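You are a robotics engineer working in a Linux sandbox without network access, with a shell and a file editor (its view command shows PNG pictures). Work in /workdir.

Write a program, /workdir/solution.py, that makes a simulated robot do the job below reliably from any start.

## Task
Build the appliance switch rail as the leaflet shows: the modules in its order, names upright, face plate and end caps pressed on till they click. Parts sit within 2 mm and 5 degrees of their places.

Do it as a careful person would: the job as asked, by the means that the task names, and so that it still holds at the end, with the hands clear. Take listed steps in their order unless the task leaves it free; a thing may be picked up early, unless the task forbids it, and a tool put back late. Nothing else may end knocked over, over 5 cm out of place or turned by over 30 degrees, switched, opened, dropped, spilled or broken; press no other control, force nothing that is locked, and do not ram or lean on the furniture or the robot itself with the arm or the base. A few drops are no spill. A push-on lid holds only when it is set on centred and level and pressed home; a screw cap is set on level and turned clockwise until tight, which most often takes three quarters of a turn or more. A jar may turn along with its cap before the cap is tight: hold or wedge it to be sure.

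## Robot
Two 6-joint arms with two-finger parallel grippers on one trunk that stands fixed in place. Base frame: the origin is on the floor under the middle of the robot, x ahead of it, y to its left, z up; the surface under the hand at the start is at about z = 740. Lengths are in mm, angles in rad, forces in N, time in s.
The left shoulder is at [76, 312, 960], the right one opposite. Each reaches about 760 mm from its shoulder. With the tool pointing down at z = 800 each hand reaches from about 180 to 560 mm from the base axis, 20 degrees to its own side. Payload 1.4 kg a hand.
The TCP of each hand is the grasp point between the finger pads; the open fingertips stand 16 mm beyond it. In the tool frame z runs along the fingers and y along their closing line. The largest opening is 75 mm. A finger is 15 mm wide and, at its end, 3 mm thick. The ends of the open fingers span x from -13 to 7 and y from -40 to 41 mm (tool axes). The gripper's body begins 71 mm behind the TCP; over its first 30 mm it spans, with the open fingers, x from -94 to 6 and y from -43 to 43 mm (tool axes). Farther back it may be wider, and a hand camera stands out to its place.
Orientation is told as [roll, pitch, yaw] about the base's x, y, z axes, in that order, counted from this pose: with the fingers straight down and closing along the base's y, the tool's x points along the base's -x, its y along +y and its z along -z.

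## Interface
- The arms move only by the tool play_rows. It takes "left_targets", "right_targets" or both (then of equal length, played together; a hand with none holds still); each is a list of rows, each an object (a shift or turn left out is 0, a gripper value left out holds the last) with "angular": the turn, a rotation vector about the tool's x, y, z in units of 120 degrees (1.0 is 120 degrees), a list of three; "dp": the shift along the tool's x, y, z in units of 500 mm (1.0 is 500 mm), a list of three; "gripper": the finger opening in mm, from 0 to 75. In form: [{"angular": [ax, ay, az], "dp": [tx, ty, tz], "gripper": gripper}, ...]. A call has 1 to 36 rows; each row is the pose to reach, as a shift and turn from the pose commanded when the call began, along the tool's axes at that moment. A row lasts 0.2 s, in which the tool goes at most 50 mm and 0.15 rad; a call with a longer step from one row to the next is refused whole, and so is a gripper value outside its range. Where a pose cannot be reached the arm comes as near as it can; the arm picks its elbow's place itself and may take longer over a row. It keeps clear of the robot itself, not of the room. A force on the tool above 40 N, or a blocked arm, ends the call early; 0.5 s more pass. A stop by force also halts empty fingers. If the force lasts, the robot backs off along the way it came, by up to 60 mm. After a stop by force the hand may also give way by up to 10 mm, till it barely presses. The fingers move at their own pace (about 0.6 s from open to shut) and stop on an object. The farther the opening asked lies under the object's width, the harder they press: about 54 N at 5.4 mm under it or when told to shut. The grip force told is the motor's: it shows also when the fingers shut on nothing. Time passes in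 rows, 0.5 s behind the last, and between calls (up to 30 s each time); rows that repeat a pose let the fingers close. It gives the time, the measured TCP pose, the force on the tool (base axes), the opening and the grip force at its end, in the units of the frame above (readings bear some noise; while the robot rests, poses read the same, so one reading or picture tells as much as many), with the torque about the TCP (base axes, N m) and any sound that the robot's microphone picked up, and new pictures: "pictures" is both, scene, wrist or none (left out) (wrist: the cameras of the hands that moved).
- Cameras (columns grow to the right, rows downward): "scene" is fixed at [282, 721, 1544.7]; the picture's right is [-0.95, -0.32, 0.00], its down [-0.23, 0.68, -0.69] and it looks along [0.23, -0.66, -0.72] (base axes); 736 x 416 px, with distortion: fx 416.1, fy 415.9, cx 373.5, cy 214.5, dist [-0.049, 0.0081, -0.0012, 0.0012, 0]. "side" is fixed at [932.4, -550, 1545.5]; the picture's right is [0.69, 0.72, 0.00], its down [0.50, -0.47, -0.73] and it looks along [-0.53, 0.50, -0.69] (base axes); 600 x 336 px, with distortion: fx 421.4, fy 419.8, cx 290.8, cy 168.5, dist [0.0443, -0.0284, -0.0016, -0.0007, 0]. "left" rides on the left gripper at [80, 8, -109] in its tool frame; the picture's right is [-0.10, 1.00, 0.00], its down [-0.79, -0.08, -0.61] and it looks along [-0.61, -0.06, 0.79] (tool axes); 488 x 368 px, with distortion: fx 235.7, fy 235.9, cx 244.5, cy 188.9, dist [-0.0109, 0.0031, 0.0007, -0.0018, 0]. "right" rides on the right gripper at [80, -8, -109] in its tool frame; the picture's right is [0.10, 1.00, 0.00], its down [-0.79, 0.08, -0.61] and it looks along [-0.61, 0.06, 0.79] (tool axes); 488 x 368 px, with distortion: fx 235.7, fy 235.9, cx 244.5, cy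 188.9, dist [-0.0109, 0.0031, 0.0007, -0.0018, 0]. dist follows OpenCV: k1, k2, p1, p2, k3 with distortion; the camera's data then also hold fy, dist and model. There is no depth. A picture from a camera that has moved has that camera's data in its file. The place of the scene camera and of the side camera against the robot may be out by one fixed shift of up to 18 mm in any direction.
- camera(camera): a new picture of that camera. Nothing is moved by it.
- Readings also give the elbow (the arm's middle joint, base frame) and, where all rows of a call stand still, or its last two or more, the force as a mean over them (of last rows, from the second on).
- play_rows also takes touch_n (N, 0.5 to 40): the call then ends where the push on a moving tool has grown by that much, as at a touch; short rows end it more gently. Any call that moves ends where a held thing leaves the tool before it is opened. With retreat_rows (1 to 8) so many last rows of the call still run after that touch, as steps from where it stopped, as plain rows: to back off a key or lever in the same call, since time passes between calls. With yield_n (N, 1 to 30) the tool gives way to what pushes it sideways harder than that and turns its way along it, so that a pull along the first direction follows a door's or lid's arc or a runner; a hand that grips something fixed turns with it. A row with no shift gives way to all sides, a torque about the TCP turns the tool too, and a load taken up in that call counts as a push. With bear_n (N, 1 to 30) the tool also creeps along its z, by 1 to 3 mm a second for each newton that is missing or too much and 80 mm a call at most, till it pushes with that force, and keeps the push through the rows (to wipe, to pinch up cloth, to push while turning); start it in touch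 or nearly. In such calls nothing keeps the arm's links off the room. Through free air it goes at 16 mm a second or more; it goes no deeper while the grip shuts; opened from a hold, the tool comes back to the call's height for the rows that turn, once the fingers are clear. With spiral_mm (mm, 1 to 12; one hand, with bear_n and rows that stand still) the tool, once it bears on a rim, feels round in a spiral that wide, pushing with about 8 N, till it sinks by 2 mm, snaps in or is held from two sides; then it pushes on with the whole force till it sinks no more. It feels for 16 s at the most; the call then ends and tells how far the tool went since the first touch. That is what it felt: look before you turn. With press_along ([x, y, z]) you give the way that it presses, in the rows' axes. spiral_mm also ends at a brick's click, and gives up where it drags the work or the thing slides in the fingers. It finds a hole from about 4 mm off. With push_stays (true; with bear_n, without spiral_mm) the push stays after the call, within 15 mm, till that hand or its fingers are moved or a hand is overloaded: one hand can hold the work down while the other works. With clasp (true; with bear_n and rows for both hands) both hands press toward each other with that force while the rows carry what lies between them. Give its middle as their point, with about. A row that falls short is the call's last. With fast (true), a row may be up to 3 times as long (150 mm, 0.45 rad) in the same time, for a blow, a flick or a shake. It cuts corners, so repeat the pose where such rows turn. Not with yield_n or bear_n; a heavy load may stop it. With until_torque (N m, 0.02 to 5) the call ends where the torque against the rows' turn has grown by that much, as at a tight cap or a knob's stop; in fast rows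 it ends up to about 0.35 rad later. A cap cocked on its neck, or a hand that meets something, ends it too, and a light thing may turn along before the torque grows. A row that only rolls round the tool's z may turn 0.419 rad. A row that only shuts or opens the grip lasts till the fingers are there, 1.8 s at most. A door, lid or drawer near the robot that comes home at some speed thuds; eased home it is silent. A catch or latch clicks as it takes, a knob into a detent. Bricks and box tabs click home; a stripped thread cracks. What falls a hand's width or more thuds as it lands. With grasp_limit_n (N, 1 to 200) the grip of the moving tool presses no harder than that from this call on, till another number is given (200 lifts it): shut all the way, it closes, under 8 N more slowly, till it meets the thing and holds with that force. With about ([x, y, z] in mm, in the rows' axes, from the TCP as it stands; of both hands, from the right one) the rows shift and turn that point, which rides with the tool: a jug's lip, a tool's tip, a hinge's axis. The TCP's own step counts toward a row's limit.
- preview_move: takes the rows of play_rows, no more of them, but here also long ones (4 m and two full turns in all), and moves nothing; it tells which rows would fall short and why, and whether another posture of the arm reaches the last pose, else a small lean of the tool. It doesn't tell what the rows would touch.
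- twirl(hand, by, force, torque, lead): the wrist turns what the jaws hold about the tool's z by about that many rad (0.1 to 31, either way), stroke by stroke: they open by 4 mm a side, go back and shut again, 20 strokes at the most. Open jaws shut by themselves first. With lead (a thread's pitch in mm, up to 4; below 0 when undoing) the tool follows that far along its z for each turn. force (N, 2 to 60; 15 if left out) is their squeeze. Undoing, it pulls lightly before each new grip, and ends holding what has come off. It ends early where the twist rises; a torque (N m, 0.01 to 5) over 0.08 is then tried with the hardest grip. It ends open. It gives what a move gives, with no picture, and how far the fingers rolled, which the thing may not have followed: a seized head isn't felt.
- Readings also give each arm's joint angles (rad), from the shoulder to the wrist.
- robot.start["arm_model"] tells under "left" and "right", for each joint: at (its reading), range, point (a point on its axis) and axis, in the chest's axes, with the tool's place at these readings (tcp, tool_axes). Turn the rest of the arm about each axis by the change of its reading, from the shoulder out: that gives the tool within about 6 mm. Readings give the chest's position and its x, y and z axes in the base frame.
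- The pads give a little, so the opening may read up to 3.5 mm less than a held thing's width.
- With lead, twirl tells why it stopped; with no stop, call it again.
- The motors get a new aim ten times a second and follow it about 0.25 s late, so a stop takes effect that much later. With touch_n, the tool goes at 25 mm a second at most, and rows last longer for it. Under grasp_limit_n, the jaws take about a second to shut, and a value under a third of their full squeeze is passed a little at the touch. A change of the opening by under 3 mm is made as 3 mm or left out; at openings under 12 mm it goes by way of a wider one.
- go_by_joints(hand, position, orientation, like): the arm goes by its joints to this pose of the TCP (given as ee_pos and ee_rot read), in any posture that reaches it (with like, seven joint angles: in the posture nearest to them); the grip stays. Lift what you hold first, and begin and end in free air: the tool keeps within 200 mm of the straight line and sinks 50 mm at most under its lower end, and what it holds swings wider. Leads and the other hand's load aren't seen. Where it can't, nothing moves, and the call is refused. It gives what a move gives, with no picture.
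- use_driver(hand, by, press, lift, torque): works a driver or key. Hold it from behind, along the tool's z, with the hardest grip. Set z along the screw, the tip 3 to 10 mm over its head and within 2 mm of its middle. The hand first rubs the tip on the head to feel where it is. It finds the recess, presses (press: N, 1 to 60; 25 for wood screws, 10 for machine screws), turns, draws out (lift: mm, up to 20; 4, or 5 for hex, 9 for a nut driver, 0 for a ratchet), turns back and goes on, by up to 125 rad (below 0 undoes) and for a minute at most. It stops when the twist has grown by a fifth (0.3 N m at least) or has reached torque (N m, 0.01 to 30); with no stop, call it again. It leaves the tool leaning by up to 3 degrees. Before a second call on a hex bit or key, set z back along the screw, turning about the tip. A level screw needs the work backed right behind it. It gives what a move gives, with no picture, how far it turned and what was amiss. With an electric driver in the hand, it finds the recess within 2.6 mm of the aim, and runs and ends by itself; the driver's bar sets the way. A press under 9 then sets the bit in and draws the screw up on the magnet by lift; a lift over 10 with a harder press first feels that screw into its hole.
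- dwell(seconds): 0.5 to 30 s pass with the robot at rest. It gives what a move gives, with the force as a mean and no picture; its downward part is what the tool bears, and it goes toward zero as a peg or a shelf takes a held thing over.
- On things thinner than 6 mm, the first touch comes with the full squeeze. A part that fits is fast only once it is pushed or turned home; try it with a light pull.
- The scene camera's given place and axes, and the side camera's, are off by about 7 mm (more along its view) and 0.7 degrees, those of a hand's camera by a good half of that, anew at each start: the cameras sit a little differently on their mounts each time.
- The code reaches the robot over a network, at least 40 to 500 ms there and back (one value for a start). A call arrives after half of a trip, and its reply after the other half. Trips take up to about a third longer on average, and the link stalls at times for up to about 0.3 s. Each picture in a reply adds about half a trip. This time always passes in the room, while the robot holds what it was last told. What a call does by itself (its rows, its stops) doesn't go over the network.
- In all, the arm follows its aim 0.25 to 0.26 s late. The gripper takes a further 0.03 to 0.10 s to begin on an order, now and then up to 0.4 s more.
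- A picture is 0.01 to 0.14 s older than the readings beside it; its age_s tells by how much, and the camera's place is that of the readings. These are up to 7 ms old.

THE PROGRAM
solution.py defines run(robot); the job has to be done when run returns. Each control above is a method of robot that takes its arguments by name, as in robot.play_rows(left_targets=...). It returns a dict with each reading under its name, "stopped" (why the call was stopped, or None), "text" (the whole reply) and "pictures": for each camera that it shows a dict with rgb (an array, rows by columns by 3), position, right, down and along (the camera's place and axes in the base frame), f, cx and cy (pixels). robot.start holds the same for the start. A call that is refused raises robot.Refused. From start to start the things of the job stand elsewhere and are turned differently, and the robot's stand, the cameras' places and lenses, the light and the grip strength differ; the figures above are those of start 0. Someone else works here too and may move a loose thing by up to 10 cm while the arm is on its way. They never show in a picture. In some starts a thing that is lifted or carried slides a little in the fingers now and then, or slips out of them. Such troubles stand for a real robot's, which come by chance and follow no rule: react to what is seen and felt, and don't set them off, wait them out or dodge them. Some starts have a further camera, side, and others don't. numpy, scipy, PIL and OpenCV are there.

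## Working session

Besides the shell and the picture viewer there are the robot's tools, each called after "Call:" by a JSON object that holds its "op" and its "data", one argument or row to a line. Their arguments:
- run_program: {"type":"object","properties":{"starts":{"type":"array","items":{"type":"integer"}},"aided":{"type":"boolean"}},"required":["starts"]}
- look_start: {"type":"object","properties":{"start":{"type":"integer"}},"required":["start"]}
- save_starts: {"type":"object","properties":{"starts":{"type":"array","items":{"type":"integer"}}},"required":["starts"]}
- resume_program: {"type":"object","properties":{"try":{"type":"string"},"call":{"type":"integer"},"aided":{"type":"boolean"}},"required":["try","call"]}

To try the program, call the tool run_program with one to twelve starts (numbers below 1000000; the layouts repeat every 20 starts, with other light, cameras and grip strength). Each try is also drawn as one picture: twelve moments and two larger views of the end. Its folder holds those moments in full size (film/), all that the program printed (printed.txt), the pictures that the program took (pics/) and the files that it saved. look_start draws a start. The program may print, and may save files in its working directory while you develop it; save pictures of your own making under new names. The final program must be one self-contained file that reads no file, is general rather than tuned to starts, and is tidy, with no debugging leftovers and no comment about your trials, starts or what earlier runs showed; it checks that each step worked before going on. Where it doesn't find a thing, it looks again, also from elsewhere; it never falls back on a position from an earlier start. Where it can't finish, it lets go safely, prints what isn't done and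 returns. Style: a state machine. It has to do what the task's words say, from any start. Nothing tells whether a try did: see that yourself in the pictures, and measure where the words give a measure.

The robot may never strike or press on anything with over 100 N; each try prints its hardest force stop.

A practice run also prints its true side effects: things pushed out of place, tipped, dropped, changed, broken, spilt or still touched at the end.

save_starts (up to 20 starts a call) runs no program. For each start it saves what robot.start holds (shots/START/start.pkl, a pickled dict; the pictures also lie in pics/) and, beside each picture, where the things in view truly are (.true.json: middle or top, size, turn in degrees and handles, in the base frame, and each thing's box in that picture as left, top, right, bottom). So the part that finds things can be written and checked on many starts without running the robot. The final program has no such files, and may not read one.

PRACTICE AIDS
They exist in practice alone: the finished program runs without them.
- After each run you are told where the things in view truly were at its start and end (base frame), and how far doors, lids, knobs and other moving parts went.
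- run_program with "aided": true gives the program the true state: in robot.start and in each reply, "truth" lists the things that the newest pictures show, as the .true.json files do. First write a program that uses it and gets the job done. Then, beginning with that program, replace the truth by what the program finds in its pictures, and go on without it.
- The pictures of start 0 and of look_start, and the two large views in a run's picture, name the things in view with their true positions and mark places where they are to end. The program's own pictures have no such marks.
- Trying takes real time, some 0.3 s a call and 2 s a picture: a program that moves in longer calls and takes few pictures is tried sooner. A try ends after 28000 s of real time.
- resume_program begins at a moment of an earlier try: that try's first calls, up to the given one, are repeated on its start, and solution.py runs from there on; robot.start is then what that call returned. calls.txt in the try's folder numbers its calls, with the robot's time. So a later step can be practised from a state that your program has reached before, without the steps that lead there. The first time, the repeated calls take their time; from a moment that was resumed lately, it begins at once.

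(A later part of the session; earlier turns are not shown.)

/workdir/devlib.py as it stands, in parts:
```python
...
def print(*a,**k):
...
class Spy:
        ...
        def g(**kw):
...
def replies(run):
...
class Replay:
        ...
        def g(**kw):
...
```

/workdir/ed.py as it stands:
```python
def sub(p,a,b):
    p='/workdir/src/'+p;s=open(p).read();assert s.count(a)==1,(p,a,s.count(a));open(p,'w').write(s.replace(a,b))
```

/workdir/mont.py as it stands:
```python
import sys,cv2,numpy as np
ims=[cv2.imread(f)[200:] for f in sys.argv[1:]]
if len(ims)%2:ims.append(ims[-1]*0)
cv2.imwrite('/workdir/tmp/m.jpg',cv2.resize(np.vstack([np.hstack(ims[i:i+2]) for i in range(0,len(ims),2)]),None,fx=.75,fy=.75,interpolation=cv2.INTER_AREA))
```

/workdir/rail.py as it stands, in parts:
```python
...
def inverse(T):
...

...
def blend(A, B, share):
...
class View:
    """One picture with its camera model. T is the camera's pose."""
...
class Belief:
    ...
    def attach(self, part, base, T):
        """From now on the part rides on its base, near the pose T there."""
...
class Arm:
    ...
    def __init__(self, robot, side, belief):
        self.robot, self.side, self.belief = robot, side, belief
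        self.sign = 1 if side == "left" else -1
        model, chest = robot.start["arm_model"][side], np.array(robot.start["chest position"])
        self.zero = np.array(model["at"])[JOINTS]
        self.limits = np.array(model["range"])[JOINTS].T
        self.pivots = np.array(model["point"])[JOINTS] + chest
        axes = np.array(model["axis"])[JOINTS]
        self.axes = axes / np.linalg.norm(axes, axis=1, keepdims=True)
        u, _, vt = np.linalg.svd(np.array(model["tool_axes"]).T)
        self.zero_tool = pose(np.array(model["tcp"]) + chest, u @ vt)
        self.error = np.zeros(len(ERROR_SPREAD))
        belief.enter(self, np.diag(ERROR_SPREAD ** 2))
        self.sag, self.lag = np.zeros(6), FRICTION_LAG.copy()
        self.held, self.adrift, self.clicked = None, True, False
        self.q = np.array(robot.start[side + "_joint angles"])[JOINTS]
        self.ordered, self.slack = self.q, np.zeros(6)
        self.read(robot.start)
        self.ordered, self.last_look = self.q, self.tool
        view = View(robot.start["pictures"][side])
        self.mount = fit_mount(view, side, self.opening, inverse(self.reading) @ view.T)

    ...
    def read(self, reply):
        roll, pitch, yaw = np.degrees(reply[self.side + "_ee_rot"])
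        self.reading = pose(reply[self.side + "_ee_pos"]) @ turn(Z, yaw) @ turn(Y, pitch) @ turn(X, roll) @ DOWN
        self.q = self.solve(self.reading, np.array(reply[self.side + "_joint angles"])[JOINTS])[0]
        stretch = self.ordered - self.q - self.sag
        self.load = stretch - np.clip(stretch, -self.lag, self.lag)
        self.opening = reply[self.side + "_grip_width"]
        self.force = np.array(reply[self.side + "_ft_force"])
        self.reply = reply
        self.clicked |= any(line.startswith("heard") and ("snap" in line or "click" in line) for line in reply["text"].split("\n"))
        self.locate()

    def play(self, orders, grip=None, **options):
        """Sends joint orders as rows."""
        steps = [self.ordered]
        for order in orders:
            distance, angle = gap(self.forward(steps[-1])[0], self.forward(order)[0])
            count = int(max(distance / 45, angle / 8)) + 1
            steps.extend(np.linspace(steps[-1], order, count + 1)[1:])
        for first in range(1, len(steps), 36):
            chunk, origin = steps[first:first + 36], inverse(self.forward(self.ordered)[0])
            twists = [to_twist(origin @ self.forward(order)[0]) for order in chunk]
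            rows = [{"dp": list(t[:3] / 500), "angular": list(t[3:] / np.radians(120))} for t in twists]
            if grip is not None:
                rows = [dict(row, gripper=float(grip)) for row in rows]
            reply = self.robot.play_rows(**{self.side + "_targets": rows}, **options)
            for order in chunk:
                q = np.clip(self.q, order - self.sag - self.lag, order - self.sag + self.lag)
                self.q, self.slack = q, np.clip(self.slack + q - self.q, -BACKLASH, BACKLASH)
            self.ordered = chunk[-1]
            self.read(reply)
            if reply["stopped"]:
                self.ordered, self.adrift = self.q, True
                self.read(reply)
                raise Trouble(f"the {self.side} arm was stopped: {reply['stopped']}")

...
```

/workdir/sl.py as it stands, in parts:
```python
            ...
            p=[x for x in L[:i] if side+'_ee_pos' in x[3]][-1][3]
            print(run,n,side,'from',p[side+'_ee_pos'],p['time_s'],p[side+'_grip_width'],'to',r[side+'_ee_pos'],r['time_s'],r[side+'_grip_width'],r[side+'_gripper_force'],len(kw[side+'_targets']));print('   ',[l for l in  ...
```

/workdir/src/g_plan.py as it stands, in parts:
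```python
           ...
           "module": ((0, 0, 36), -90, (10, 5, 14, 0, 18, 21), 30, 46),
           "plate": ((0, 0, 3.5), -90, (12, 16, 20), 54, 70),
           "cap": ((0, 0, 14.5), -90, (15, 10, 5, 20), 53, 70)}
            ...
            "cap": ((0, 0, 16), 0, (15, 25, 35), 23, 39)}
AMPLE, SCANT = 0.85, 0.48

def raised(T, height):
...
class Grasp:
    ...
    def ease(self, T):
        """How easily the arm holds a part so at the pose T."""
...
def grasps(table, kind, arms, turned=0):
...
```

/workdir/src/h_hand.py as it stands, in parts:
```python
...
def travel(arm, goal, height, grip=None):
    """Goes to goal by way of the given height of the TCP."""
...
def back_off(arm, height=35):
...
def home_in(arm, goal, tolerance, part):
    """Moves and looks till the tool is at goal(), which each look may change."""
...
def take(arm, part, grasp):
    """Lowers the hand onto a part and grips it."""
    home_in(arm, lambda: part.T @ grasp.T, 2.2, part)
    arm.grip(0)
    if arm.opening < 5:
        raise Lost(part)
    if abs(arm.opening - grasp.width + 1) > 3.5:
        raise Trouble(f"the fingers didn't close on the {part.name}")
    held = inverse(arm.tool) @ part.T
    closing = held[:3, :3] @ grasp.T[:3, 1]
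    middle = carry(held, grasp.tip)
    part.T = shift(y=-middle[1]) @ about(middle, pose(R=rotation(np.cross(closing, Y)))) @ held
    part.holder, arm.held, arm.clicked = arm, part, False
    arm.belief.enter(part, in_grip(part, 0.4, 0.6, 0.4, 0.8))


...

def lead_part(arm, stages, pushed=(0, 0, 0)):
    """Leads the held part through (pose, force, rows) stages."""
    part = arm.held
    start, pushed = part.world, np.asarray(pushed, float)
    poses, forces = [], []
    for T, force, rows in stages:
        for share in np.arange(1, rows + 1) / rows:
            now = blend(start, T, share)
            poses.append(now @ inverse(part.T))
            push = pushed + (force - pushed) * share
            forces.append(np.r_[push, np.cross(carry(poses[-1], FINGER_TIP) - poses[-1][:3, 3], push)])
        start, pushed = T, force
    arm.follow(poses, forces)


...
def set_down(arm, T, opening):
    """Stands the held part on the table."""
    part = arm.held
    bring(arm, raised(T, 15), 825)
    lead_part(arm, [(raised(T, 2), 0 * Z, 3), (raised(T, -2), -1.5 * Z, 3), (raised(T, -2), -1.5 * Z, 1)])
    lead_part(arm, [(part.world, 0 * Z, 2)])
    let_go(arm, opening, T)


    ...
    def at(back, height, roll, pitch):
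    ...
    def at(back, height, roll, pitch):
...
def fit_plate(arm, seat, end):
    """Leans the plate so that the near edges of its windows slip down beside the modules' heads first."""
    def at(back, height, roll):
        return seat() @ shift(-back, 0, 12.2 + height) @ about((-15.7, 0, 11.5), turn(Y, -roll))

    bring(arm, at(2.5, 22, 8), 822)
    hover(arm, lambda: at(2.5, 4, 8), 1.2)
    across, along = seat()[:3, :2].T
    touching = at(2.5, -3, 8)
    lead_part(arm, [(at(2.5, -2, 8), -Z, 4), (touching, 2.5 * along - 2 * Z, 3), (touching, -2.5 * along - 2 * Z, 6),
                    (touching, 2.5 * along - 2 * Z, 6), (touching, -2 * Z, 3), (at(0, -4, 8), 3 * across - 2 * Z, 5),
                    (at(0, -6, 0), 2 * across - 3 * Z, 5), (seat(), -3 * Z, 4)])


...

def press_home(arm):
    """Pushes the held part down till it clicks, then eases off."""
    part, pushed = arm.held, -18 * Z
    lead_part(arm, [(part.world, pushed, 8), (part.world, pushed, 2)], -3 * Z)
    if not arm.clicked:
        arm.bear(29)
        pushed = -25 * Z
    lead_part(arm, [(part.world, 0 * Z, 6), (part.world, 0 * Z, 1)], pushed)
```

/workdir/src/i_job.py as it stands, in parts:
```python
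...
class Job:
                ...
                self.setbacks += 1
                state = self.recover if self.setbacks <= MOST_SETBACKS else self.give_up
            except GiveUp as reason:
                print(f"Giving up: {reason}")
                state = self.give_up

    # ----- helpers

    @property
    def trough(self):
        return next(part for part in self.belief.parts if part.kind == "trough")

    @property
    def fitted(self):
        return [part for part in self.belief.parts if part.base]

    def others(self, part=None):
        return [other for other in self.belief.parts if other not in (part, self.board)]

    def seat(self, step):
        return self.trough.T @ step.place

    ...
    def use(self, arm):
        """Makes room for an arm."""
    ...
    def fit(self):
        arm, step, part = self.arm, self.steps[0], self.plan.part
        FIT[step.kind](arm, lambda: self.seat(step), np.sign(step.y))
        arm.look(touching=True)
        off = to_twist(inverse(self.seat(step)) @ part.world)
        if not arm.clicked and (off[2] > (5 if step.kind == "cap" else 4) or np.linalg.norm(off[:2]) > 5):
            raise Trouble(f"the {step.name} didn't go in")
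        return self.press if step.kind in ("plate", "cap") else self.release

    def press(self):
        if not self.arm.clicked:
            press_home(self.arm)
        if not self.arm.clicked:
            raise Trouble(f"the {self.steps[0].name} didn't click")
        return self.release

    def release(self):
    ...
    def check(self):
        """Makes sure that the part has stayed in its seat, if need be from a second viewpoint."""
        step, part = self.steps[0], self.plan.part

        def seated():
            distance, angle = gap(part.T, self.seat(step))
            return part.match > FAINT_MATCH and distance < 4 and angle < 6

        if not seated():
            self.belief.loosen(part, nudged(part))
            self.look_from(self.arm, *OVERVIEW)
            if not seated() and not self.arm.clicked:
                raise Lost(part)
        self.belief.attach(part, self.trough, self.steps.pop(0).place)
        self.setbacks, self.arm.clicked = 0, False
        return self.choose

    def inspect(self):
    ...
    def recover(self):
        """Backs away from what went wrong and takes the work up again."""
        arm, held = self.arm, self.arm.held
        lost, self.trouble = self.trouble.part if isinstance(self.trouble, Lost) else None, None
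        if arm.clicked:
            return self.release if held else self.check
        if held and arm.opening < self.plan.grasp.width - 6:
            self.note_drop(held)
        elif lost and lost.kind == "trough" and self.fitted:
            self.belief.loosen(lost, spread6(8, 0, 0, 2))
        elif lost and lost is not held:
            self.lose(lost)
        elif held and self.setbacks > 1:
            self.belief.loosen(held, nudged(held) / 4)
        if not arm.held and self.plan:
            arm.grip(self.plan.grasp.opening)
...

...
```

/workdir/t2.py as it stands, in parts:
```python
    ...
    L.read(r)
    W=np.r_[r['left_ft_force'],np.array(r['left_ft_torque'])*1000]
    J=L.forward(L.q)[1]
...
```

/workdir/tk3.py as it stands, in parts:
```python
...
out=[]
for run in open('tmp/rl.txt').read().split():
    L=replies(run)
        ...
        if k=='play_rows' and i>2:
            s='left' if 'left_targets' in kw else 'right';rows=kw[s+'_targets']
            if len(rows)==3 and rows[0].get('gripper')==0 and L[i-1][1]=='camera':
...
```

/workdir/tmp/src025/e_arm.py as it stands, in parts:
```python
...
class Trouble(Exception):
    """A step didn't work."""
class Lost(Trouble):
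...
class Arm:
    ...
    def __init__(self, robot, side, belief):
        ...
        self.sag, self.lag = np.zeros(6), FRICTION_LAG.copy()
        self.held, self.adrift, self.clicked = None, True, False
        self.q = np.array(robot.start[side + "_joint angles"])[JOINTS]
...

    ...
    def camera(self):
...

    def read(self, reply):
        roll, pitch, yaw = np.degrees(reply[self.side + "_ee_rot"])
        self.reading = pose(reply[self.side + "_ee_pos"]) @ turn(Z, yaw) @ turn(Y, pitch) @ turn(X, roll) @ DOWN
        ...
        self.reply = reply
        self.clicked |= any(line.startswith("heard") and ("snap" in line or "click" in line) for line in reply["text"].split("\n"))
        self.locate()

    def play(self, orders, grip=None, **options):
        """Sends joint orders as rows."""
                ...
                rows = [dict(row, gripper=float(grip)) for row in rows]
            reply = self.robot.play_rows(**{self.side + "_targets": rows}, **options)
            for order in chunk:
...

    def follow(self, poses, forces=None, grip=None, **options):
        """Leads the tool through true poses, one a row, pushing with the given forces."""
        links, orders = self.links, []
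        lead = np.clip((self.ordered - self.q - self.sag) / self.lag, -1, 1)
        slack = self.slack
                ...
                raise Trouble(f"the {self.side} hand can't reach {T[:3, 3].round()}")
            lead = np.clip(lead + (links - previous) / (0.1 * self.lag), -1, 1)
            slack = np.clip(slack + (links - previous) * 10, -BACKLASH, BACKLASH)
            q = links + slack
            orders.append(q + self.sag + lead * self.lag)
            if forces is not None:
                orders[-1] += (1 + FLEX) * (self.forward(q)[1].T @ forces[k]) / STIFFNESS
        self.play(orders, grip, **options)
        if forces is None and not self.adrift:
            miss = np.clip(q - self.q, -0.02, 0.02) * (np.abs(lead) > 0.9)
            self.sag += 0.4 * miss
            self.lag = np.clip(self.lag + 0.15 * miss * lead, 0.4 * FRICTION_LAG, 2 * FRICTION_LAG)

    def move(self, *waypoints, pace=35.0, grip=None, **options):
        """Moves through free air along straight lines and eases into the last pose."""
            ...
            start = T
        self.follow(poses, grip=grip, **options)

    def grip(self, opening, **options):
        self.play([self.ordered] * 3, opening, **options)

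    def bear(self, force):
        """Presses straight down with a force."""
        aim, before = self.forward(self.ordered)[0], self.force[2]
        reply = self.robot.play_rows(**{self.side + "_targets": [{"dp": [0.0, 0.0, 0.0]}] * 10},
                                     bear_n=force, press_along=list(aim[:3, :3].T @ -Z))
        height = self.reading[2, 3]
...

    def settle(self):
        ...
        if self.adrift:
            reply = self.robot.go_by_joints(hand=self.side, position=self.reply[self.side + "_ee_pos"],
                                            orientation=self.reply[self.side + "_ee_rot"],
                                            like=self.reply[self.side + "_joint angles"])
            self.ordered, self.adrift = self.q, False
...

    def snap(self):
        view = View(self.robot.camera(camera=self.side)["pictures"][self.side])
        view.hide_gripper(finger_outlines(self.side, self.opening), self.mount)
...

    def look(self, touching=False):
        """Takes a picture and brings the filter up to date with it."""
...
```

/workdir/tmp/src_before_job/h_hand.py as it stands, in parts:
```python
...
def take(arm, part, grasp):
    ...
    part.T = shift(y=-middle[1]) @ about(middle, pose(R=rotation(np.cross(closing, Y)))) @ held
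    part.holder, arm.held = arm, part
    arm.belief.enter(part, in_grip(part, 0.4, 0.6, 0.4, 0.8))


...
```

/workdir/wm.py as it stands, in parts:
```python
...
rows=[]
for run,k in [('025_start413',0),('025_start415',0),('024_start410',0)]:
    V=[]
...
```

```bash
cd /workdir && cat > ck1.py <<'EOF'
from devlib import *
import collections
C=collections.Counter();F=collections.defaultdict(list)
for run in open('tmp/rl.txt').read().split():
    L=replies(run);j=0
    for i,(n,k,kw,r) in enumerate(L):
        for l in r['text'].split('\n'):
            if l.startswith('heard'):
                s='left' if 'left_targets' in kw else 'right'
                key=(l[:40],k,'bear' if 'bear_n' in kw else len(kw.get(s+'_targets',[])),'plate' if j==0 else 'cap');C[key]+=1
                if 'snap' in l:
                    j+=1
                    p=[x for x in L[:i] if s+'_ee_pos' in x[3]][-1][3]
                    F[key[2:]].append((r[s+'_ft_force'][2],r[s+'_ee_pos'][2]-p[s+'_ee_pos'][2],p[s+'_grip_width']))
                    if run=='025_start413':print(n,r[s+'_ft_force'],r[s+'_ee_pos'],p[s+'_ee_pos'],p[s+'_ft_force'])
for k in C:print(k,C[k])
for k in F:print(k,np.percentile(F[k],[0,50,100],axis=0).T)
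EOF
python ck1.py; python mont.py runs/027_start413/o{241,253,256,264}.jpg
```

```text
249 [-4.4, 2.3, 26.5] [488.6, 48.7, 805.5] [488.5, 49.4, 806.9] [-0.6, 0.5, 20.8]
279 [-3.3, 0.1, 19.9] [488.2, 183.6, 803.7] [488.8, 184.4, 805.9] [0.0, 0.4, 4.9]
299 [-1.7, -0.4, 17.9] [480.0, -89.5, 805.2] [482.2, -89.9, 810.0] [0.6, 0.7, 5.4]
('heard: snap', 'play_rows', 10, 'plate') 23
('heard: snap', 'play_rows', 10, 'cap') 63
('heard: snap', 'play_rows', 'bear', 'cap') 17
('heard: snap', 'play_rows', 'bear', 'plate') 18
('heard: snap', 'play_rows', 12, 'cap') 1
('heard: snap', 'play_rows', 17, 'cap') 1
('heard: pop', 'play_rows', 7, 'cap') 2
(10, 'plate') [[17.2 19.2 20.4]
 [-5.5 -3.8 -2.4]
 [53.4 53.5 53.6]]
(10, 'cap') [[16.7 19.7 21.8]
 [-6.7 -3.5 -1.3]
 [52.8 52.9 53.3]]
('bear', 'cap') [[ -3.4  -1.4  27.3]
 [-10.2  -7.8  -2.5]
 [ 52.8  52.9  53.1]]
('bear', 'plate') [[24.8 25.5 26.8]
 [-5.5 -2.8 -1.4]
 [53.2 53.5 53.8]]
(12, 'cap') [[ 4.3  4.3  4.3]
 [-5.3 -5.3 -5.3]
 [52.9 52.9 52.9]]
(17, 'cap') [[ 3.8  3.8  3.8]
 [-2.4 -2.4 -2.4]
 [53.  53.  53. ]]
```

View /workdir/tmp/m.jpg

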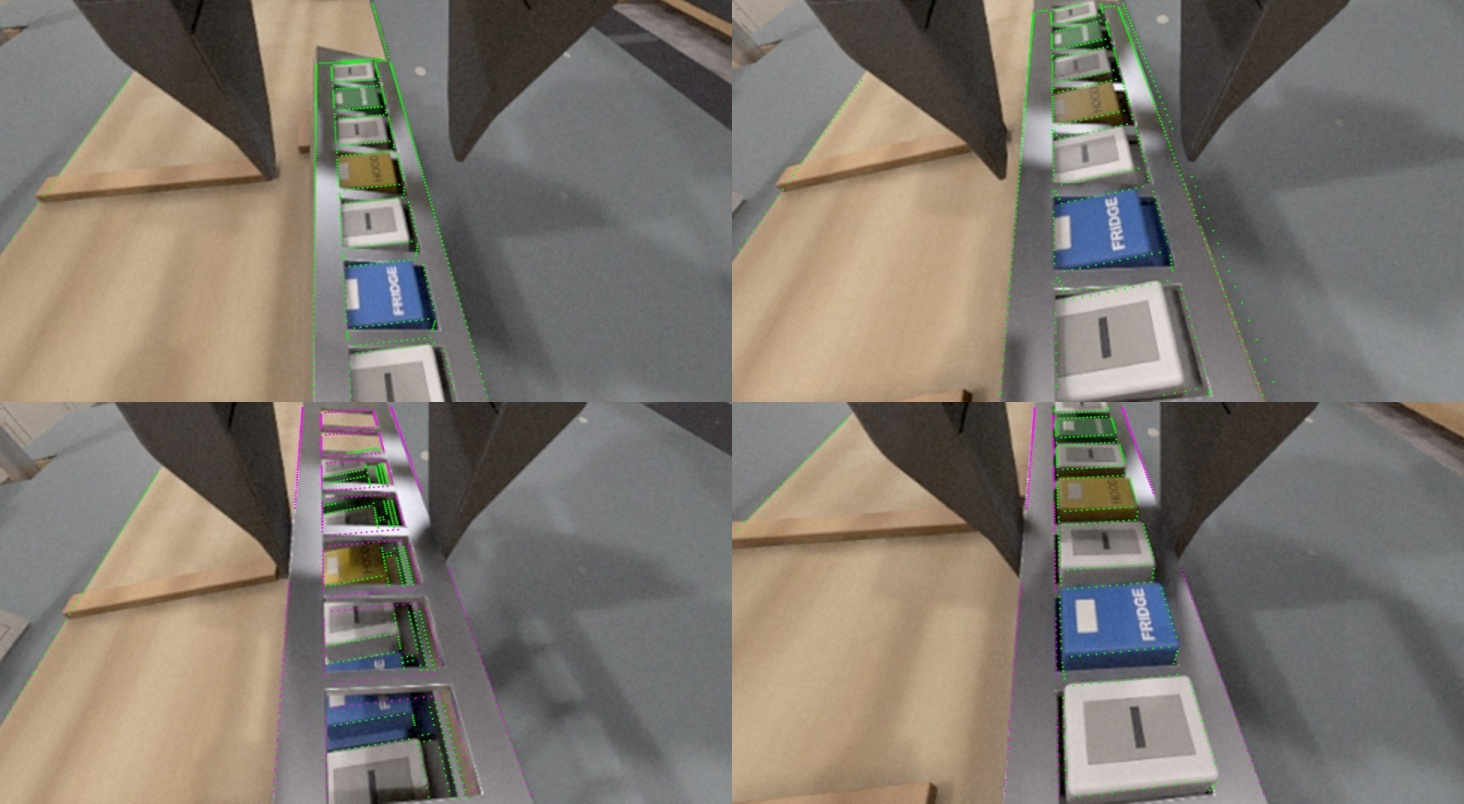

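```bash
cd /workdir && cat > ck2.py <<'EOF'
from devlib import *
for run in open('tmp/rl.txt').read().split():
    L=replies(run);j=0
    for i,(n,k,kw,r) in enumerate(L):
        if 'heard: pop' in r['text'] or ('bear_n' in kw and j>0):
            print(run,n,end=': ')
            for n2,k2,kw2,r2 in L[i-1:i+2]:
                s='left' if 'left_targets' in kw2 else 'right'
                if k2=='play_rows':print(len(kw2[s+'_targets']),s[0],r2[s+'_ee_pos'][2],r2[s+'_ft_force'][2],[l[7:] for l in r2['text'].split('\n') if l.startswith(('heard','stopped'))],end=' | ')
            print()
        j+='heard: snap' in r['text']
EOF
python ck2.py
```

```text
019_start100 334: 10 r 801.4 18.8 [] | 10 r 798.9 27.3 ['snap'] | 7 r 804.5 -0.7 [] | 
023_start307 243: 4 l 815.3 2.2 [] | 3 l 806.9 -1.7 ['snap', ' in row 3 (left hand): it sank and bears again, or is held from two sides; the commanded pose is now the measured one'] | 
023_start307 263: 4 r 816.6 3.4 [] | 3 r 808.6 -0.3 [' in row 3 (right hand): it sank and bears again, or is held from two sides; the commanded pose is now the measured one'] | 
023_start307 310: 4 r 815.6 1.3 [] | 3 r 808.6 0.1 ['snap', ' in row 3 (right hand): it sank and bears again, or is held from two sides; the commanded pose is now the measured one'] | 
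023_start308 343: 4 l 812.4 -0.2 [] | 3 l 805.2 -0.6 ['snap', ' in row 3 (left hand): it sank and bears again, or is held from two sides; the commanded pose is now the measured one'] | 
023_start308 372: 4 r 817.7 0.1 [] | 3 r 815.2 9.3 [] | 
023_start308 400: 4 r 818.2 0.6 [] | 3 r 816.3 8.6 [] | 
023_start309 281: 4 l 813.5 2.9 [] | 3 l 804.5 -1.7 ['snap', ' in row 3 (left hand): it sank and bears again, or is held from two sides; the commanded pose is now the measured one'] | 
023_start309 307: 4 r 813.6 0.6 [] | 3 r 813.1 6.4 [] | 
023_start309 327: 4 r 814.2 0.5 [] | 3 r 805.3 -2.2 ['snap', ' in row 3 (right hand): it sank and bears again, or is held from two sides; the commanded pose is now the measured one'] | 
023_start310 245: 4 l 812.7 3.7 [] | 3 l 811.4 8.9 [] | 
023_start310 282: 4 l 811.7 0.6 [] | 3 l 803.9 -2.7 ['snap', ' in row 3 (left hand): it sank and bears again, or is held from two sides; the commanded pose is now the measured one'] | 
023_start310 319: 4 r 814.1 2.6 [] | 3 r 805.4 -1.7 ['snap', ' in row 3 (right hand): it sank and bears again, or is held from two sides; the commanded pose is now the measured one'] | 
023_start311 261: 4 l 810.1 1.1 [] | 3 l 805.4 -0.7 ['snap', ' in row 3 (left hand): it sank and bears again, or is held from two sides; the commanded pose is now the measured one'] | 
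023_start311 279: 4 r 816.1 3.3 [] | 3 r 814.8 8.2 [] | 
023_start311 320: 4 r 815.6 0.7 [] | 3 r 807.8 -1.0 ['snap', ' in row 3 (right hand): it sank and bears again, or is held from two sides; the commanded pose is now the measured one'] | 
023_start312 341: 4 l 823.4 2.1 [] | 3 l 817.4 0.2 [' in row 3 (left hand): it sank and bears again, or is held from two sides; the commanded pose is now the measured one'] | 
023_start312 355: 4 l 823.4 2.0 [] | 3 l 822.7 8.1 [] | 
023_start312 439: 4 r 813.8 1.3 [] | 3 r 812.1 9.4 [] | 
023_start312 482: 4 r 814.0 0.0 [] | 3 r 805.0 -1.2 ['snap', ' in row 3 (right hand): it sank and bears again, or is held from two sides; the commanded pose is now the measured one'] | 
023_start314 303: 4 l 815.7 2.5 [] | 3 l 808.4 -1.1 [' in row 3 (left hand): it sank and bears again, or is held from two sides; the commanded pose is now the measured one'] | 
023_start314 320: 4 l 813.7 -0.4 [] | 3 l 806.9 -1.4 ['snap', ' in row 3 (left hand): it sank and bears again, or is held from two sides; the commanded pose is now the measured one'] | 
023_start314 355: 4 r 818.0 0.8 [] | 3 r 815.1 9.5 [] | 
023_start314 372: 4 r 817.8 0.8 [] | 3 r 807.6 -2.1 ['snap', ' in row 3 (right hand): it sank and bears again, or is held from two sides; the commanded pose is now the measured one'] | 
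023_start315 307: 4 r 816.3 0.5 [] | 3 r 812.0 -0.8 ['snap', ' in row 3 (right hand): it sank and bears again, or is held from two sides; the commanded pose is now the measured one'] | 
023_start316 296: 4 l 813.9 1.5 [] | 3 l 805.2 -1.4 ['snap', ' in row 3 (left hand): it sank and bears again, or is held from two sides; the commanded pose is now the measured one'] | 
023_start316 316: 4 r 813.9 0.5 [] | 3 r 812.7 8.8 [] | 
023_start316 346: 4 r 814.6 0.2 [] | 3 r 812.9 9.5 [] | 
023_start317 283: 4 l 812.9 1.6 [] | 3 l 804.2 2.9 ['snap', ' in row 3 (left hand): it sank and bears again, or is held from two sides; the commanded pose is now the measured one'] | 
023_start317 315: 4 r 815.1 2.7 [] | 3 r 807.7 1.3 [' in row 3 (right hand): it sank and bears again, or is held from two sides; the commanded pose is now the measured one'] | 
023_start317 354: 4 r 816.5 -0.3 [] | 3 r 813.8 8.9 [] | 
023_start318 304: 4 l 813.9 0.2 [] | 3 l 810.4 9.3 [] | 
023_start318 313: 4 l 810.8 0.1 [] | 3 l 803.2 -3.4 ['snap', ' in row 3 (left hand): it sank and bears again, or is held from two sides; the commanded pose is now the measured one'] | 
023_start318 340: 4 r 814.2 1.0 [] | 3 r 813.6 9.1 [] | 
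023_start318 374: 4 r 817.5 1.0 [] | 3 r 813.0 9.1 [] | 
023_start319 249: 4 l 814.9 2.5 [] | 3 l 813.6 8.8 [] | 
023_start319 288: 4 r 818.8 2.6 [] | 3 r 817.9 7.6 [] | 
023_start319 322: 4 r 818.3 1.5 [] | 3 r 812.8 -0.2 [' in row 3 (right hand): it sank and bears again, or is held from two sides; the commanded pose is now the measured one'] | 
024_start401 260: 10 l 804.5 18.7 ['snap'] | 7 l 811.4 1.2 ['pop'] | 3 l 810.6 0.4 [] | 
025_start421 268: 10 l 805.4 18.4 ['snap'] | 7 l 812.2 2.3 ['pop'] | 3 l 808.3 -0.1 [] | 
```

```bash
cd /workdir && cat > ck3.py <<'EOF'
from devlib import *
import glob
rows=[]
for run in sorted(f.split('/')[1] for f in glob.glob('runs/02[45]_*')):
    L=[x for x in replies(run) if x[1]=='play_rows'];j=0
    for i,(n,k,kw,r) in enumerate(L):
        if 'heard: snap' in r['text']:
            s='left' if 'left_targets' in kw else 'right';b='bear_n' in kw
            a,e,o=L[i-1-b][3],L[i+1][3],L[i+2][3];g=lambda r,k:np.array(r[s+'_'+k])
            rows.append((j>0,b,'pop' in e['text'],run[9:],s[0],g(r,'ee_pos')-g(a,'ee_pos'),g(e,'ee_pos')-g(a,'ee_pos'),g(o,'ee_pos')-g(a,'ee_pos'),g(a,'ft_force'),g(r,'ft_force'),g(e,'ft_force'),np.array(L[i+1][2][s+'_targets'][-1]['dp'])*500));j+=1
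for key in sorted({r[:3] for r in rows}):
    R=[r for r in rows if r[:3]==key];print('cap' if key[0] else 'plate','bear' if key[1] else '','POP' if key[2] else '',len(R))
    for c,nm in enumerate(['pressed','eased','opened','F0','Fpress','Feased','ease cmd'],5):print('   ',nm,*np.percentile([r[c] for r in R],[0,50,100],axis=0).T)
EOF
python ck3.py; tail -n +1 runs/025_start421/printed.txt | head; ls runs/025_start421 | grep -v "^o[0-9]\|^ck"
```

```text
plate   15
    pressed [-2.9 -1.7 -0.9] [-1.  -0.1  0.6] [-5.5 -3.9 -2.4]
    eased [-0.7 -0.2  0.6] [-1.8 -0.8 -0.1] [-1.3 -0.7 -0.1]
    opened [-1.3 -0.4  0.9] [-1.6 -0.7  0.6] [-3.1 -1.  -0.1]
    F0 [-3.5  1.   3.8] [-2.7 -1.1  1.4] [1.9 4.7 6.4]
    Fpress [-4.2  0.8  3. ] [-1.5  0.1  1.9] [17.2 19.1 20.4]
    Feased [-2.6  0.3  4.6] [-2.3  0.2  1.7] [-2.2  0.3  3. ]
    ease cmd [-39.3 -31.3 -25.8] [16.4 24.9 35.2] [-70.9 -69.3 -66.3]
plate bear  8
    pressed [-3.2 -2.3 -0.6] [-1.2 -0.4  0.7] [-12.9  -6.9  -3.6]
    eased [-0.2  0.2  0.8] [-1.5 -0.5 -0.2] [-1.4 -0.8 -0.2]
    opened [0.4 2.1 3.6] [-2.9 -1.9 -0.8] [-2.7 -1.1 -0.2]
    F0 [-2.7  0.2  3.5] [-2.4 -0.9  2.3] [2.4 3.8 5.5]
    Fpress [-5.1 -2.5 -0.2] [0.1 1.4 2.3] [24.8 25.6 26.6]
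    Feased [-2.6  0.1  3. ] [-2.5 -0.5  1.4] [1.6 2.5 4.8]
    ease cmd [-53.8 -40.1 -32.1] [22.6 29.6 44.2] [-89.5 -87.6 -82.7]
cap   44
    pressed [-2.5 -1.2 -0.5] [-1.1 -0.3  0.5] [-6.4 -3.4 -1.3]
    eased [-0.6  0.3  0.9] [-0.9  0.   1.4] [-1.  -0.4  0.2]
    opened [-2.4  0.2  1.2] [-1.3 -0.   1.3] [-3.  -0.6  0.3]
    F0 [-3.1  0.6  2.7] [-1.   0.1  2.2] [2.9 5.3 6.9]
    Fpress [-4.1 -1.9  2.3] [-2.8 -0.6  1. ] [16.8 19.8 21.8]
    Feased [-4.1 -1.4  1.3] [-2.4 -0.7  0.6] [-1.1  1.4  2.8]
    ease cmd [-40.8 -25.2  -6.1] [-39.8 -15.8  43.9] [-65.2 -60.1 -54.1]
cap  POP 2
    pressed [-2.3 -2.2 -2.2] [-1.2 -0.9 -0.5] [-6.  -5.8 -5.5]
    eased [0.4 0.6 0.7] [-0.5 -0.4 -0.3] [0.9 1.1 1.3]
    opened [-3.8 -1.7  0.4] [-0.6 -0.4 -0.2] [-2.6 -1.2  0.1]
    F0 [-1.  -0.8 -0.7] [0.5 0.7 0.8] [4.2 4.2 4.3]
    Fpress [-1.2  0.   1.2] [-0.8 -0.7 -0.5] [18.4 18.5 18.7]
    Feased [0.1 0.2 0.4] [-1.2 -0.8 -0.4] [1.2 1.8 2.3]
    ease cmd [-19.7 -18.8 -17.9] [43.6 43.8 44.1] [-58.5 -58.4 -58.3]
Setback: the fuse isn't where it was
The rail is built. Not seen clearly in place: end cap.
calls.txt
events.pkl
film
film.png
log.txt
pics
printed.txt
replies.pkl
solution.py
start.pkl
```

```bash
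cd /workdir && for r in 024_start401 025_start421; do grep -B9 -A6 "heard: pop" runs/$r/log.txt | sed 's/ \(red\|blue\|green\|yellow\|fuse\):[0-9/.]*//g; s/cpu.*//' | cut -c1-170; grep final runs/$r/log.txt; done; ls runs/025_start421/o2[6-9]* runs/025_start421/o3*| tr '\n' ' '
```

```text
look 248 left corr [-0.8  0.2 -0.1  0.  -0.   0. ] board:93/1.00 cap:105/0.75 
look 250 left corr [-0.5  0.3 -0.  -0.  -0.1  0.1] board:90/1.00 cap:105/0.75 
## fit call 251 t=452.6 end cap
look 253 left corr [ 1.3 -1.2  1.  -0.2  0.2  0.2] board:75/0.92 trough:89/0.87 plate:128/0.99 cap:77/0.96 
look 255 left corr [ 0.8  0.2  0.1 -0.1 -0.  -0.1] board:48/0.85 trough:56/0.71 plate:120/0.96 cap:77/0.94 
look 258 left corr [ 0.3  0.1  0.1  0.1  0.1 -0.1] board:38/0.92 trough:50/0.54 plate:86/1.00 cap:77/0.96 
## press call 258 t=None end cap
   off [-0.5 -1.   0.8 -0.   0.5  0.2] clicked False open 53.0
   [call 259 ] heard: snap
   [call 260 ] heard: pop
## release call 260 t=475.8 end cap
   off [-0.4 -1.3  1.  -0.   0.8  0.5] clicked True open 53.0
look 263 left corr [ 0.2 -0.2  1.2 -0.   0.   0.1] board:80/0.74 trough:50/0.66 plate:182/0.99 cap:105/0.92 
   after [ 0.6 -1.8 -0.   0.  -0.1 -0.2] 105 0.92
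## choose call 263 t=None end cap
   plan end cap right merit 0.85 cost 0.000 at [ 492.8 -354.7  753.8   -0.2   -0.    -0. ]  
look 256 left corr [-0.1  0.  -0.2 -0.  -0.1 -0. ] board:127/1.00 cap:105/0.79 
look 258 left corr [-1.3  1.1 -0.2  0.   0.   0.2] board:98/0.99 cap:105/0.81 
## fit call 259 t=456.4 end cap
look 261 left corr [ 1.8 -1.7  1.  -0.2  0.2  0.1] board:58/0.90 trough:88/0.84 plate:155/1.00 cap:78/0.92 
look 263 left corr [ 0.9  0.3  0.4 -0.1  0.  -0.1] board:52/0.87 trough:55/0.75 plate:151/1.00 cap:77/1.00 
look 266 left corr [ 0.8  0.6 -0.5  0.1  0.  -0.2] board:45/0.87 trough:50/0.68 plate:115/1.00 cap:77/1.00 
## press call 266 t=None end cap
   off [-0.6 -0.3  1.2 -0.2  0.4  0.2] clicked False open 52.8
   [call 267 ] heard: snap
   [call 268 ] heard: pop
## release call 268 t=479.0 end cap
   off [-0.6 -0.4  1.5 -0.2  0.4  0.5] clicked True open 52.8
look 271 left corr [ 0.4 -0.3  1.2 -0.  -0.1  0.1] board:82/0.94 trough:50/0.70 plate:192/1.00 cap:105/0.92 
   after [ 0.3 -1.6  0.   0.  -0.  -0.3] 105 0.92
## choose call 271 t=None end cap
   plan end cap right merit 0.85 cost 0.000 at [ 492.8 -354.8  754.3    0.    -0.1   -0.2]  
   final gri:0/0.00 fac:608/0.93 blu:52/0.79 gre:56/0.93 red:57/0.91 yel:57/0.93 fus:56/0.95 fus:56/0.66 fus:57/0.91 end:91/0.95 end:85/0.40 fus:52/0.81
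runs/025_start421/o261.jpg runs/025_start421/o263.jpg runs/025_start421/o266.jpg runs/025_start421/o271.jpg runs/025_start421/o274.jpg runs/025_start421/o276.jpg runs/025_start421/o278.jpg runs/025_start421/o281.jpg runs/025_start421/o283.jpg runs/025_start421/o286.jpg runs/025_start421/o291.jpg runs/025_start421/o293.jpg ls: cannot access 'runs/025_start421/o3*': No such file or directory
```

```bash
cd /workdir && cat > ck4.py <<'EOF'
from devlib import *
import glob
np.set_printoptions(precision=2)
for run in '024_start401 025_start421 019_start101 024_start400 024_start402 025_start413 025_start418'.split():
    L=[x for x in replies(run) if x[1]=='play_rows'];j=0
    for i,(n,k,kw,r) in enumerate(L):
        if 'heard: snap' in r['text']:
            j+=1
            if j==2:
                print(run,'POP' if 'pop' in L[i+1][3]['text'] else '')
                s='left';q0=np.array(L[i-1][3][s+'_joint angles'])
                for m in range(i-1,i+3):
                    x=L[m][3];print('  ',x[s+'_ee_pos'],x[s+'_ft_force'],x[s+'_ft_torque'],((np.array(x[s+'_joint angles'])-(q0 if m>=i else 0))*1000).round().astype(int)[[0,1,3,4,5,6]],x[s+'_grip_width'],x[s+'_gripper_force'])
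EOF
python ck4.py
```

```text
024_start401 POP
   [486.4, 172.4, 810.5] [-0.7, 0.5, 4.3] [-0.01, 0.02, 0.04] [  342   719  1518   763  1456 -1264] 53.0 58.3
   [484.1, 171.2, 804.5] [-1.2, -0.5, 18.7] [0.1, -0.32, -0.09] [ 2 16 -3  1 -7  4] 53.0 59.4
   [487.1, 171.9, 811.4] [0.4, -1.2, 1.2] [0.05, 0.05, 0.06] [  0   5 -12  10   0   4] 53.0 59.0
   [486.8, 171.8, 810.6] [0.0, 0.9, 0.4] [0.05, 0.02, 0.0] [ 0  5 -8  7 -2  6] 69.8 0.1
025_start421 POP
   [486.3, 171.4, 810.9] [-1.0, 0.8, 4.2] [0.01, 0.04, 0.02] [  339   716  1522   761  1440 -1269] 52.8 59.1
   [484.1, 170.9, 805.4] [1.2, -0.8, 18.4] [0.13, -0.05, -0.01] [ 0 12  2 -4 -7  2] 52.8 58.8
   [486.7, 171.1, 812.2] [0.1, -0.4, 2.3] [0.06, -0.03, 0.02] [ 0 -2 -2  2  0  5] 52.8 58.9
   [482.5, 171.2, 808.3] [-1.1, -0.2, -0.1] [-0.02, -0.02, 0.0] [-2 -2 10 -2 -9  4] 69.9 0.0
019_start101 
   [485.9, 173.2, 812.0] [-1.9, 0.0, 3.8] [0.06, 0.02, 0.06] [  337   705  1539   745  1447 -1262] 52.8 58.6
   [483.6, 172.3, 805.8] [2.6, -1.7, 16.7] [0.31, 0.14, 0.01] [ 2 11  4 -5 -7  0] 52.8 58.9
   [486.5, 173.1, 812.0] [0.9, -1.3, 2.0] [0.43, 0.13, -0.06] [ 2  0  2 -5  2  0] 52.8 59.4
   [486.4, 173.1, 812.0] [0.1, -0.8, 0.1] [0.04, 0.0, -0.02] [ 2  0  2 -3  2  2] 69.8 0.0
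024_start400 
   [484.3, 187.0, 805.7] [0.4, -0.6, 4.7] [0.01, 0.0, -0.02] [  279   803  1382   930  1368 -1285] 53.0 53.7
   [483.4, 186.9, 802.9] [-2.3, 0.2, 20.8] [0.18, -0.62, -0.09] [ 4  7  2 -3  7  0] 53.0 53.5
   [484.8, 186.3, 805.0] [-2.4, -0.3, 0.3] [0.32, -0.19, -0.01] [ 4  3 -5  0 11 -3] 53.0 53.8
   [484.9, 186.7, 805.0] [-1.0, -0.3, 0.0] [0.02, -0.01, 0.0] [ 4  3 -5  0 11 -3] 70.1 0.1
024_start402 
   [486.4, 181.5, 806.1] [0.0, -0.2, 4.8] [0.02, 0.03, -0.01] [  323   813  1367   939  1452 -1316] 53.1 59.0
   [485.3, 181.1, 802.7] [-2.2, -0.4, 19.3] [0.15, -0.6, -0.02] [ 2  7  1 -5  2  2] 52.9 58.4
   [487.1, 181.4, 805.5] [-0.9, -1.4, 2.8] [0.11, -0.23, 0.0] [ 3  0  1 -7  9 -2] 52.9 58.8
   [487.6, 181.2, 805.4] [0.5, -0.8, 0.3] [0.04, 0.01, 0.02] [  2   0   3 -10   9   0] 69.9 0.1
025_start413 
   [488.8, 184.4, 805.9] [0.0, 0.4, 4.9] [0.02, 0.01, 0.02] [  326   860  1285  1012  1484 -1311] 52.9 55.0
   [488.2, 183.6, 803.7] [-3.3, 0.1, 19.9] [0.16, -0.61, -0.07] [ 0  9 -6  4 -4 -1] 52.9 54.2
   [489.2, 183.9, 805.6] [-2.9, -0.2, -0.4] [0.44, -0.14, 0.01] [ 2  6 -7  4  3 -3] 52.9 54.7
   [489.3, 183.5, 805.3] [-0.4, -0.6, 0.6] [0.0, 0.03, 0.03] [ 2  6 -6  2  0 -3] 69.8 0.0
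025_start418 
   [484.5, 191.8, 805.1] [0.9, -0.4, 5.1] [0.02, -0.01, -0.01] [  274   876  1255  1059  1384 -1286] 52.8 58.2
   [483.4, 191.8, 803.8] [-2.7, -0.6, 21.6] [0.17, -0.33, -0.05] [ 0  0  5 -3  2  0] 52.8 57.2
   [484.9, 191.4, 804.4] [-1.3, -1.7, 1.1] [0.34, -0.23, -0.05] [ 2  0  3 -7  7  0] 52.8 58.1
   [485.0, 191.8, 804.3] [-0.5, 0.2, 0.9] [-0.01, 0.0, 0.01] [ 0  0  3 -5  4 -2] 70.0 0.0
```

```bash
cd /workdir && python - <<'EOF'
from ed import sub
p='e_arm.py'
sub(p,'self.held, self.adrift, self.clicked = None, True, False','self.held, self.adrift, self.clicks = None, True, 0')
sub(p,'''        self.clicked |= any(line.startswith("heard") and ("snap" in line or "click" in line) for line in reply["text"].split("\\n"))
''','')
sub(p,'''    def read(self, reply):
''','''    def call(self, control, **arguments):
        """Calls the robot and listens: a part snaps when it latches and pops when it comes loose."""
        reply = control(**arguments)
        for line in reply["text"].split("\\n"):
            if line.startswith("heard"):
                self.clicks += line.count("snap") - line.count("pop")
        return reply

    def read(self, reply):
''')
sub(p,'''reply = self.robot.play_rows(**{self.side + "_targets": rows}, **options)''','''reply = self.call(self.robot.play_rows, **{self.side + "_targets": rows})''')
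sub(p,'''        reply = self.robot.play_rows(**{self.side + "_targets": [{"dp": [0.0, 0.0, 0.0]}] * 10},
                                     bear_n=force,''','''        reply = self.call(self.robot.play_rows, **{self.side + "_targets": [{"dp": [0.0, 0.0, 0.0]}] * 10},
                          bear_n=force,''')
sub(p,'''            reply = self.robot.go_by_joints(hand=self.side, position=self.reply[self.side + "_ee_pos"],
                                            orientation=self.reply[self.side + "_ee_rot"],
                                            like=self.reply[self.side + "_joint angles"])''','''            reply = self.call(self.robot.go_by_joints, hand=self.side, position=self.reply[self.side + "_ee_pos"],
                              orientation=self.reply[self.side + "_ee_rot"], like=self.reply[self.side + "_joint angles"])''')
sub(p,'View(self.robot.camera(camera=self.side)["pictures"]','View(self.call(self.robot.camera, camera=self.side)["pictures"]')
sub(p,'def play(self, orders, grip=None, **options):','def play(self, orders, grip=None):')
sub(p,'def follow(self, poses, forces=None, grip=None, **options):','def follow(self, poses, forces=None, grip=None):')
sub(p,'self.play(orders, grip, **options)','self.play(orders, grip)')
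sub(p,'def move(self, *waypoints, pace=35.0, grip=None, **options):','def move(self, *waypoints, pace=35.0, grip=None):')
sub(p,'self.follow(poses, grip=grip, **options)','self.follow(poses, grip=grip)')
sub(p,'''    def grip(self, opening, **options):
        self.play([self.ordered] * 3, opening, **options)''','''    def grip(self, opening):
        self.play([self.ordered] * 3, opening)''')
p='g_plan.py'
sub(p,'"plate": ((0, 0, 3.5), -90','"plate": ((0, 0, 5), -90')
sub(p,'''AMPLE, SCANT''','''PRESSING = {"plate": ((0, -5, PLATE_HIGH), -90, (12, 16, 20), 0, 40),
            "cap": ((0, -5, CAP_HIGH), -90, (15, 10, 5, 20), 0, 26)}
AMPLE, SCANT''')
p='h_hand.py'
sub(p,'part.holder, arm.held, arm.clicked = arm, part, False','part.holder, arm.held = arm, part')
sub(p,'''    """Leads the held part through (pose, force, rows) stages."""
    part = arm.held
    start, pushed = part.world, np.asarray(pushed, float)
''','''    """Leads the held part, or else the tool, through (pose, force, rows) stages."""
    handle = arm.held.T if arm.held else np.eye(4)
    start, pushed = arm.tool @ handle, np.asarray(pushed, float)
''')
sub(p,'''            now = blend(start, T, share)
            poses.append(now @ inverse(part.T))
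''','''            poses.append(blend(start, T, share) @ inverse(handle))
''')
s=open('src/h_hand.py').read();s=s[:s.index('def press_home')]+'''def press_on(arm, part, grasp):
    """Pushes a part down with the fingertips, harder if it doesn't click, and backs off."""
    travel(arm, raised(part.world @ grasp.T, 22), 860, grip=grasp.opening)
    home_in(arm, lambda: raised(part.world @ grasp.T, 13), 1.8, part)
    touching, clicks, pushed = part.world @ grasp.T, arm.clicks, -18 * Z
    lead(arm, [(touching, -1.5 * Z, 5), (touching, pushed, 8), (touching, pushed, 2)])
    if arm.clicks == clicks:
        arm.bear(29)
        pushed = -25 * Z
    lead(arm, [(arm.tool, 0 * Z, 6), (arm.tool, 0 * Z, 1)], pushed)
    back_off(arm)
    arm.look()


'''
s=s.replace('lead_part(arm, [','lead(arm, [').replace('def lead_part(','def lead(').replace('\n                    (at(','\n               (at(').replace('\n                    (seat()','\n               (seat()').replace('\n                    (touching','\n               (touching')
open('src/h_hand.py','w').write(s)
sub('e_arm.py','lead = np.clip((self.ordered - self.q - self.sag) / self.lag, -1, 1)','way = np.clip((self.ordered - self.q - self.sag) / self.lag, -1, 1)')
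sub('e_arm.py','lead = np.clip(lead + (links','way = np.clip(way + (links')
sub('e_arm.py','self.sag + lead * self.lag','self.sag + way * self.lag')
sub('e_arm.py','(np.abs(lead) > 0.9)','(np.abs(way) > 0.9)')
sub('e_arm.py','0.15 * miss * lead','0.15 * miss * way')
p='i_job.py'
sub(p,'''    def others(self, part=None):''','''    @property
    def latched(self):
        """Whether one more part has clicked home than those that are ticked off."""
        return sum(arm.clicks for arm in self.arms) > sum(part.kind in PRESSING for part in self.fitted)

    def others(self, part=None):''')
sub(p,'if not arm.clicked and (off[2]','if not self.latched and (off[2]')
sub(p,'''        return self.press if step.kind in ("plate", "cap") else self.release

    def press(self):
        if not self.arm.clicked:
            press_home(self.arm)
        if not self.arm.clicked:
            raise Trouble(f"the {self.steps[0].name} didn't click")
        return self.release
''','''        return self.release
''')
sub(p,'''            if not seated() and not self.arm.clicked:
                raise Lost(part)
        self.belief.attach(part, self.trough, self.steps.pop(0).place)
        self.setbacks, self.arm.clicked = 0, False
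        return self.choose
''','''            if not seated() and not self.latched:
                raise Lost(part)
        return self.press if step.kind in PRESSING else self.tick_off

    def press(self):
        """Presses on the part till it clicks, and then on earlier ones in case one of them has come loose."""
        for part in [self.plan.part] * 2 + [part for part in self.fitted if part.kind in PRESSING]:
            if not self.latched:
                choice = grasps(PRESSING, part.kind, sorted(self.arms, key=lambda arm: arm is not self.arm))
                grasp = max(choice, key=lambda grasp: grasp.ease(part.world) - grasp.cost)
                press_on(self.use(grasp.arm), part, grasp)
        if not self.latched:
            raise Trouble(f"the {self.plan.part.name} didn't click")
        return self.tick_off

    def tick_off(self):
        self.belief.attach(self.plan.part, self.trough, self.steps.pop(0).place)
        self.setbacks = 0
        return self.choose
''')
sub(p,'''        if arm.clicked:
            return self.release if held else self.check
''','''        if held and self.latched:
            return self.release
''')
EOF
sed -n '/def recover/,/def give_up/p' src/i_job.py
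```

```text
    def recover(self):
        """Backs away from what went wrong and takes the work up again."""
        arm, held = self.arm, self.arm.held
        lost, self.trouble = self.trouble.part if isinstance(self.trouble, Lost) else None, None
        if held and self.latched:
            return self.release
        if held and arm.opening < self.plan.grasp.width - 6:
            self.note_drop(held)
        elif lost and lost.kind == "trough" and self.fitted:
            self.belief.loosen(lost, spread6(8, 0, 0, 2))
        elif lost and lost is not held:
            self.lose(lost)
        elif held and self.setbacks > 1:
            self.belief.loosen(held, nudged(held) / 4)
        if not arm.held and self.plan:
            arm.grip(self.plan.grasp.opening)
        if arm.tool[2, 3] < 870:
            back_off(arm, 40)
        arm.settle()
        if self.setbacks % 3 == 0:
            self.belief.loosen(arm, np.diag((0.1 * ERROR_SPREAD) ** 2))
            self.look_from(arm, *OVERVIEW)
        return self.choose if self.gland else self.survey

    def give_up(self):
```

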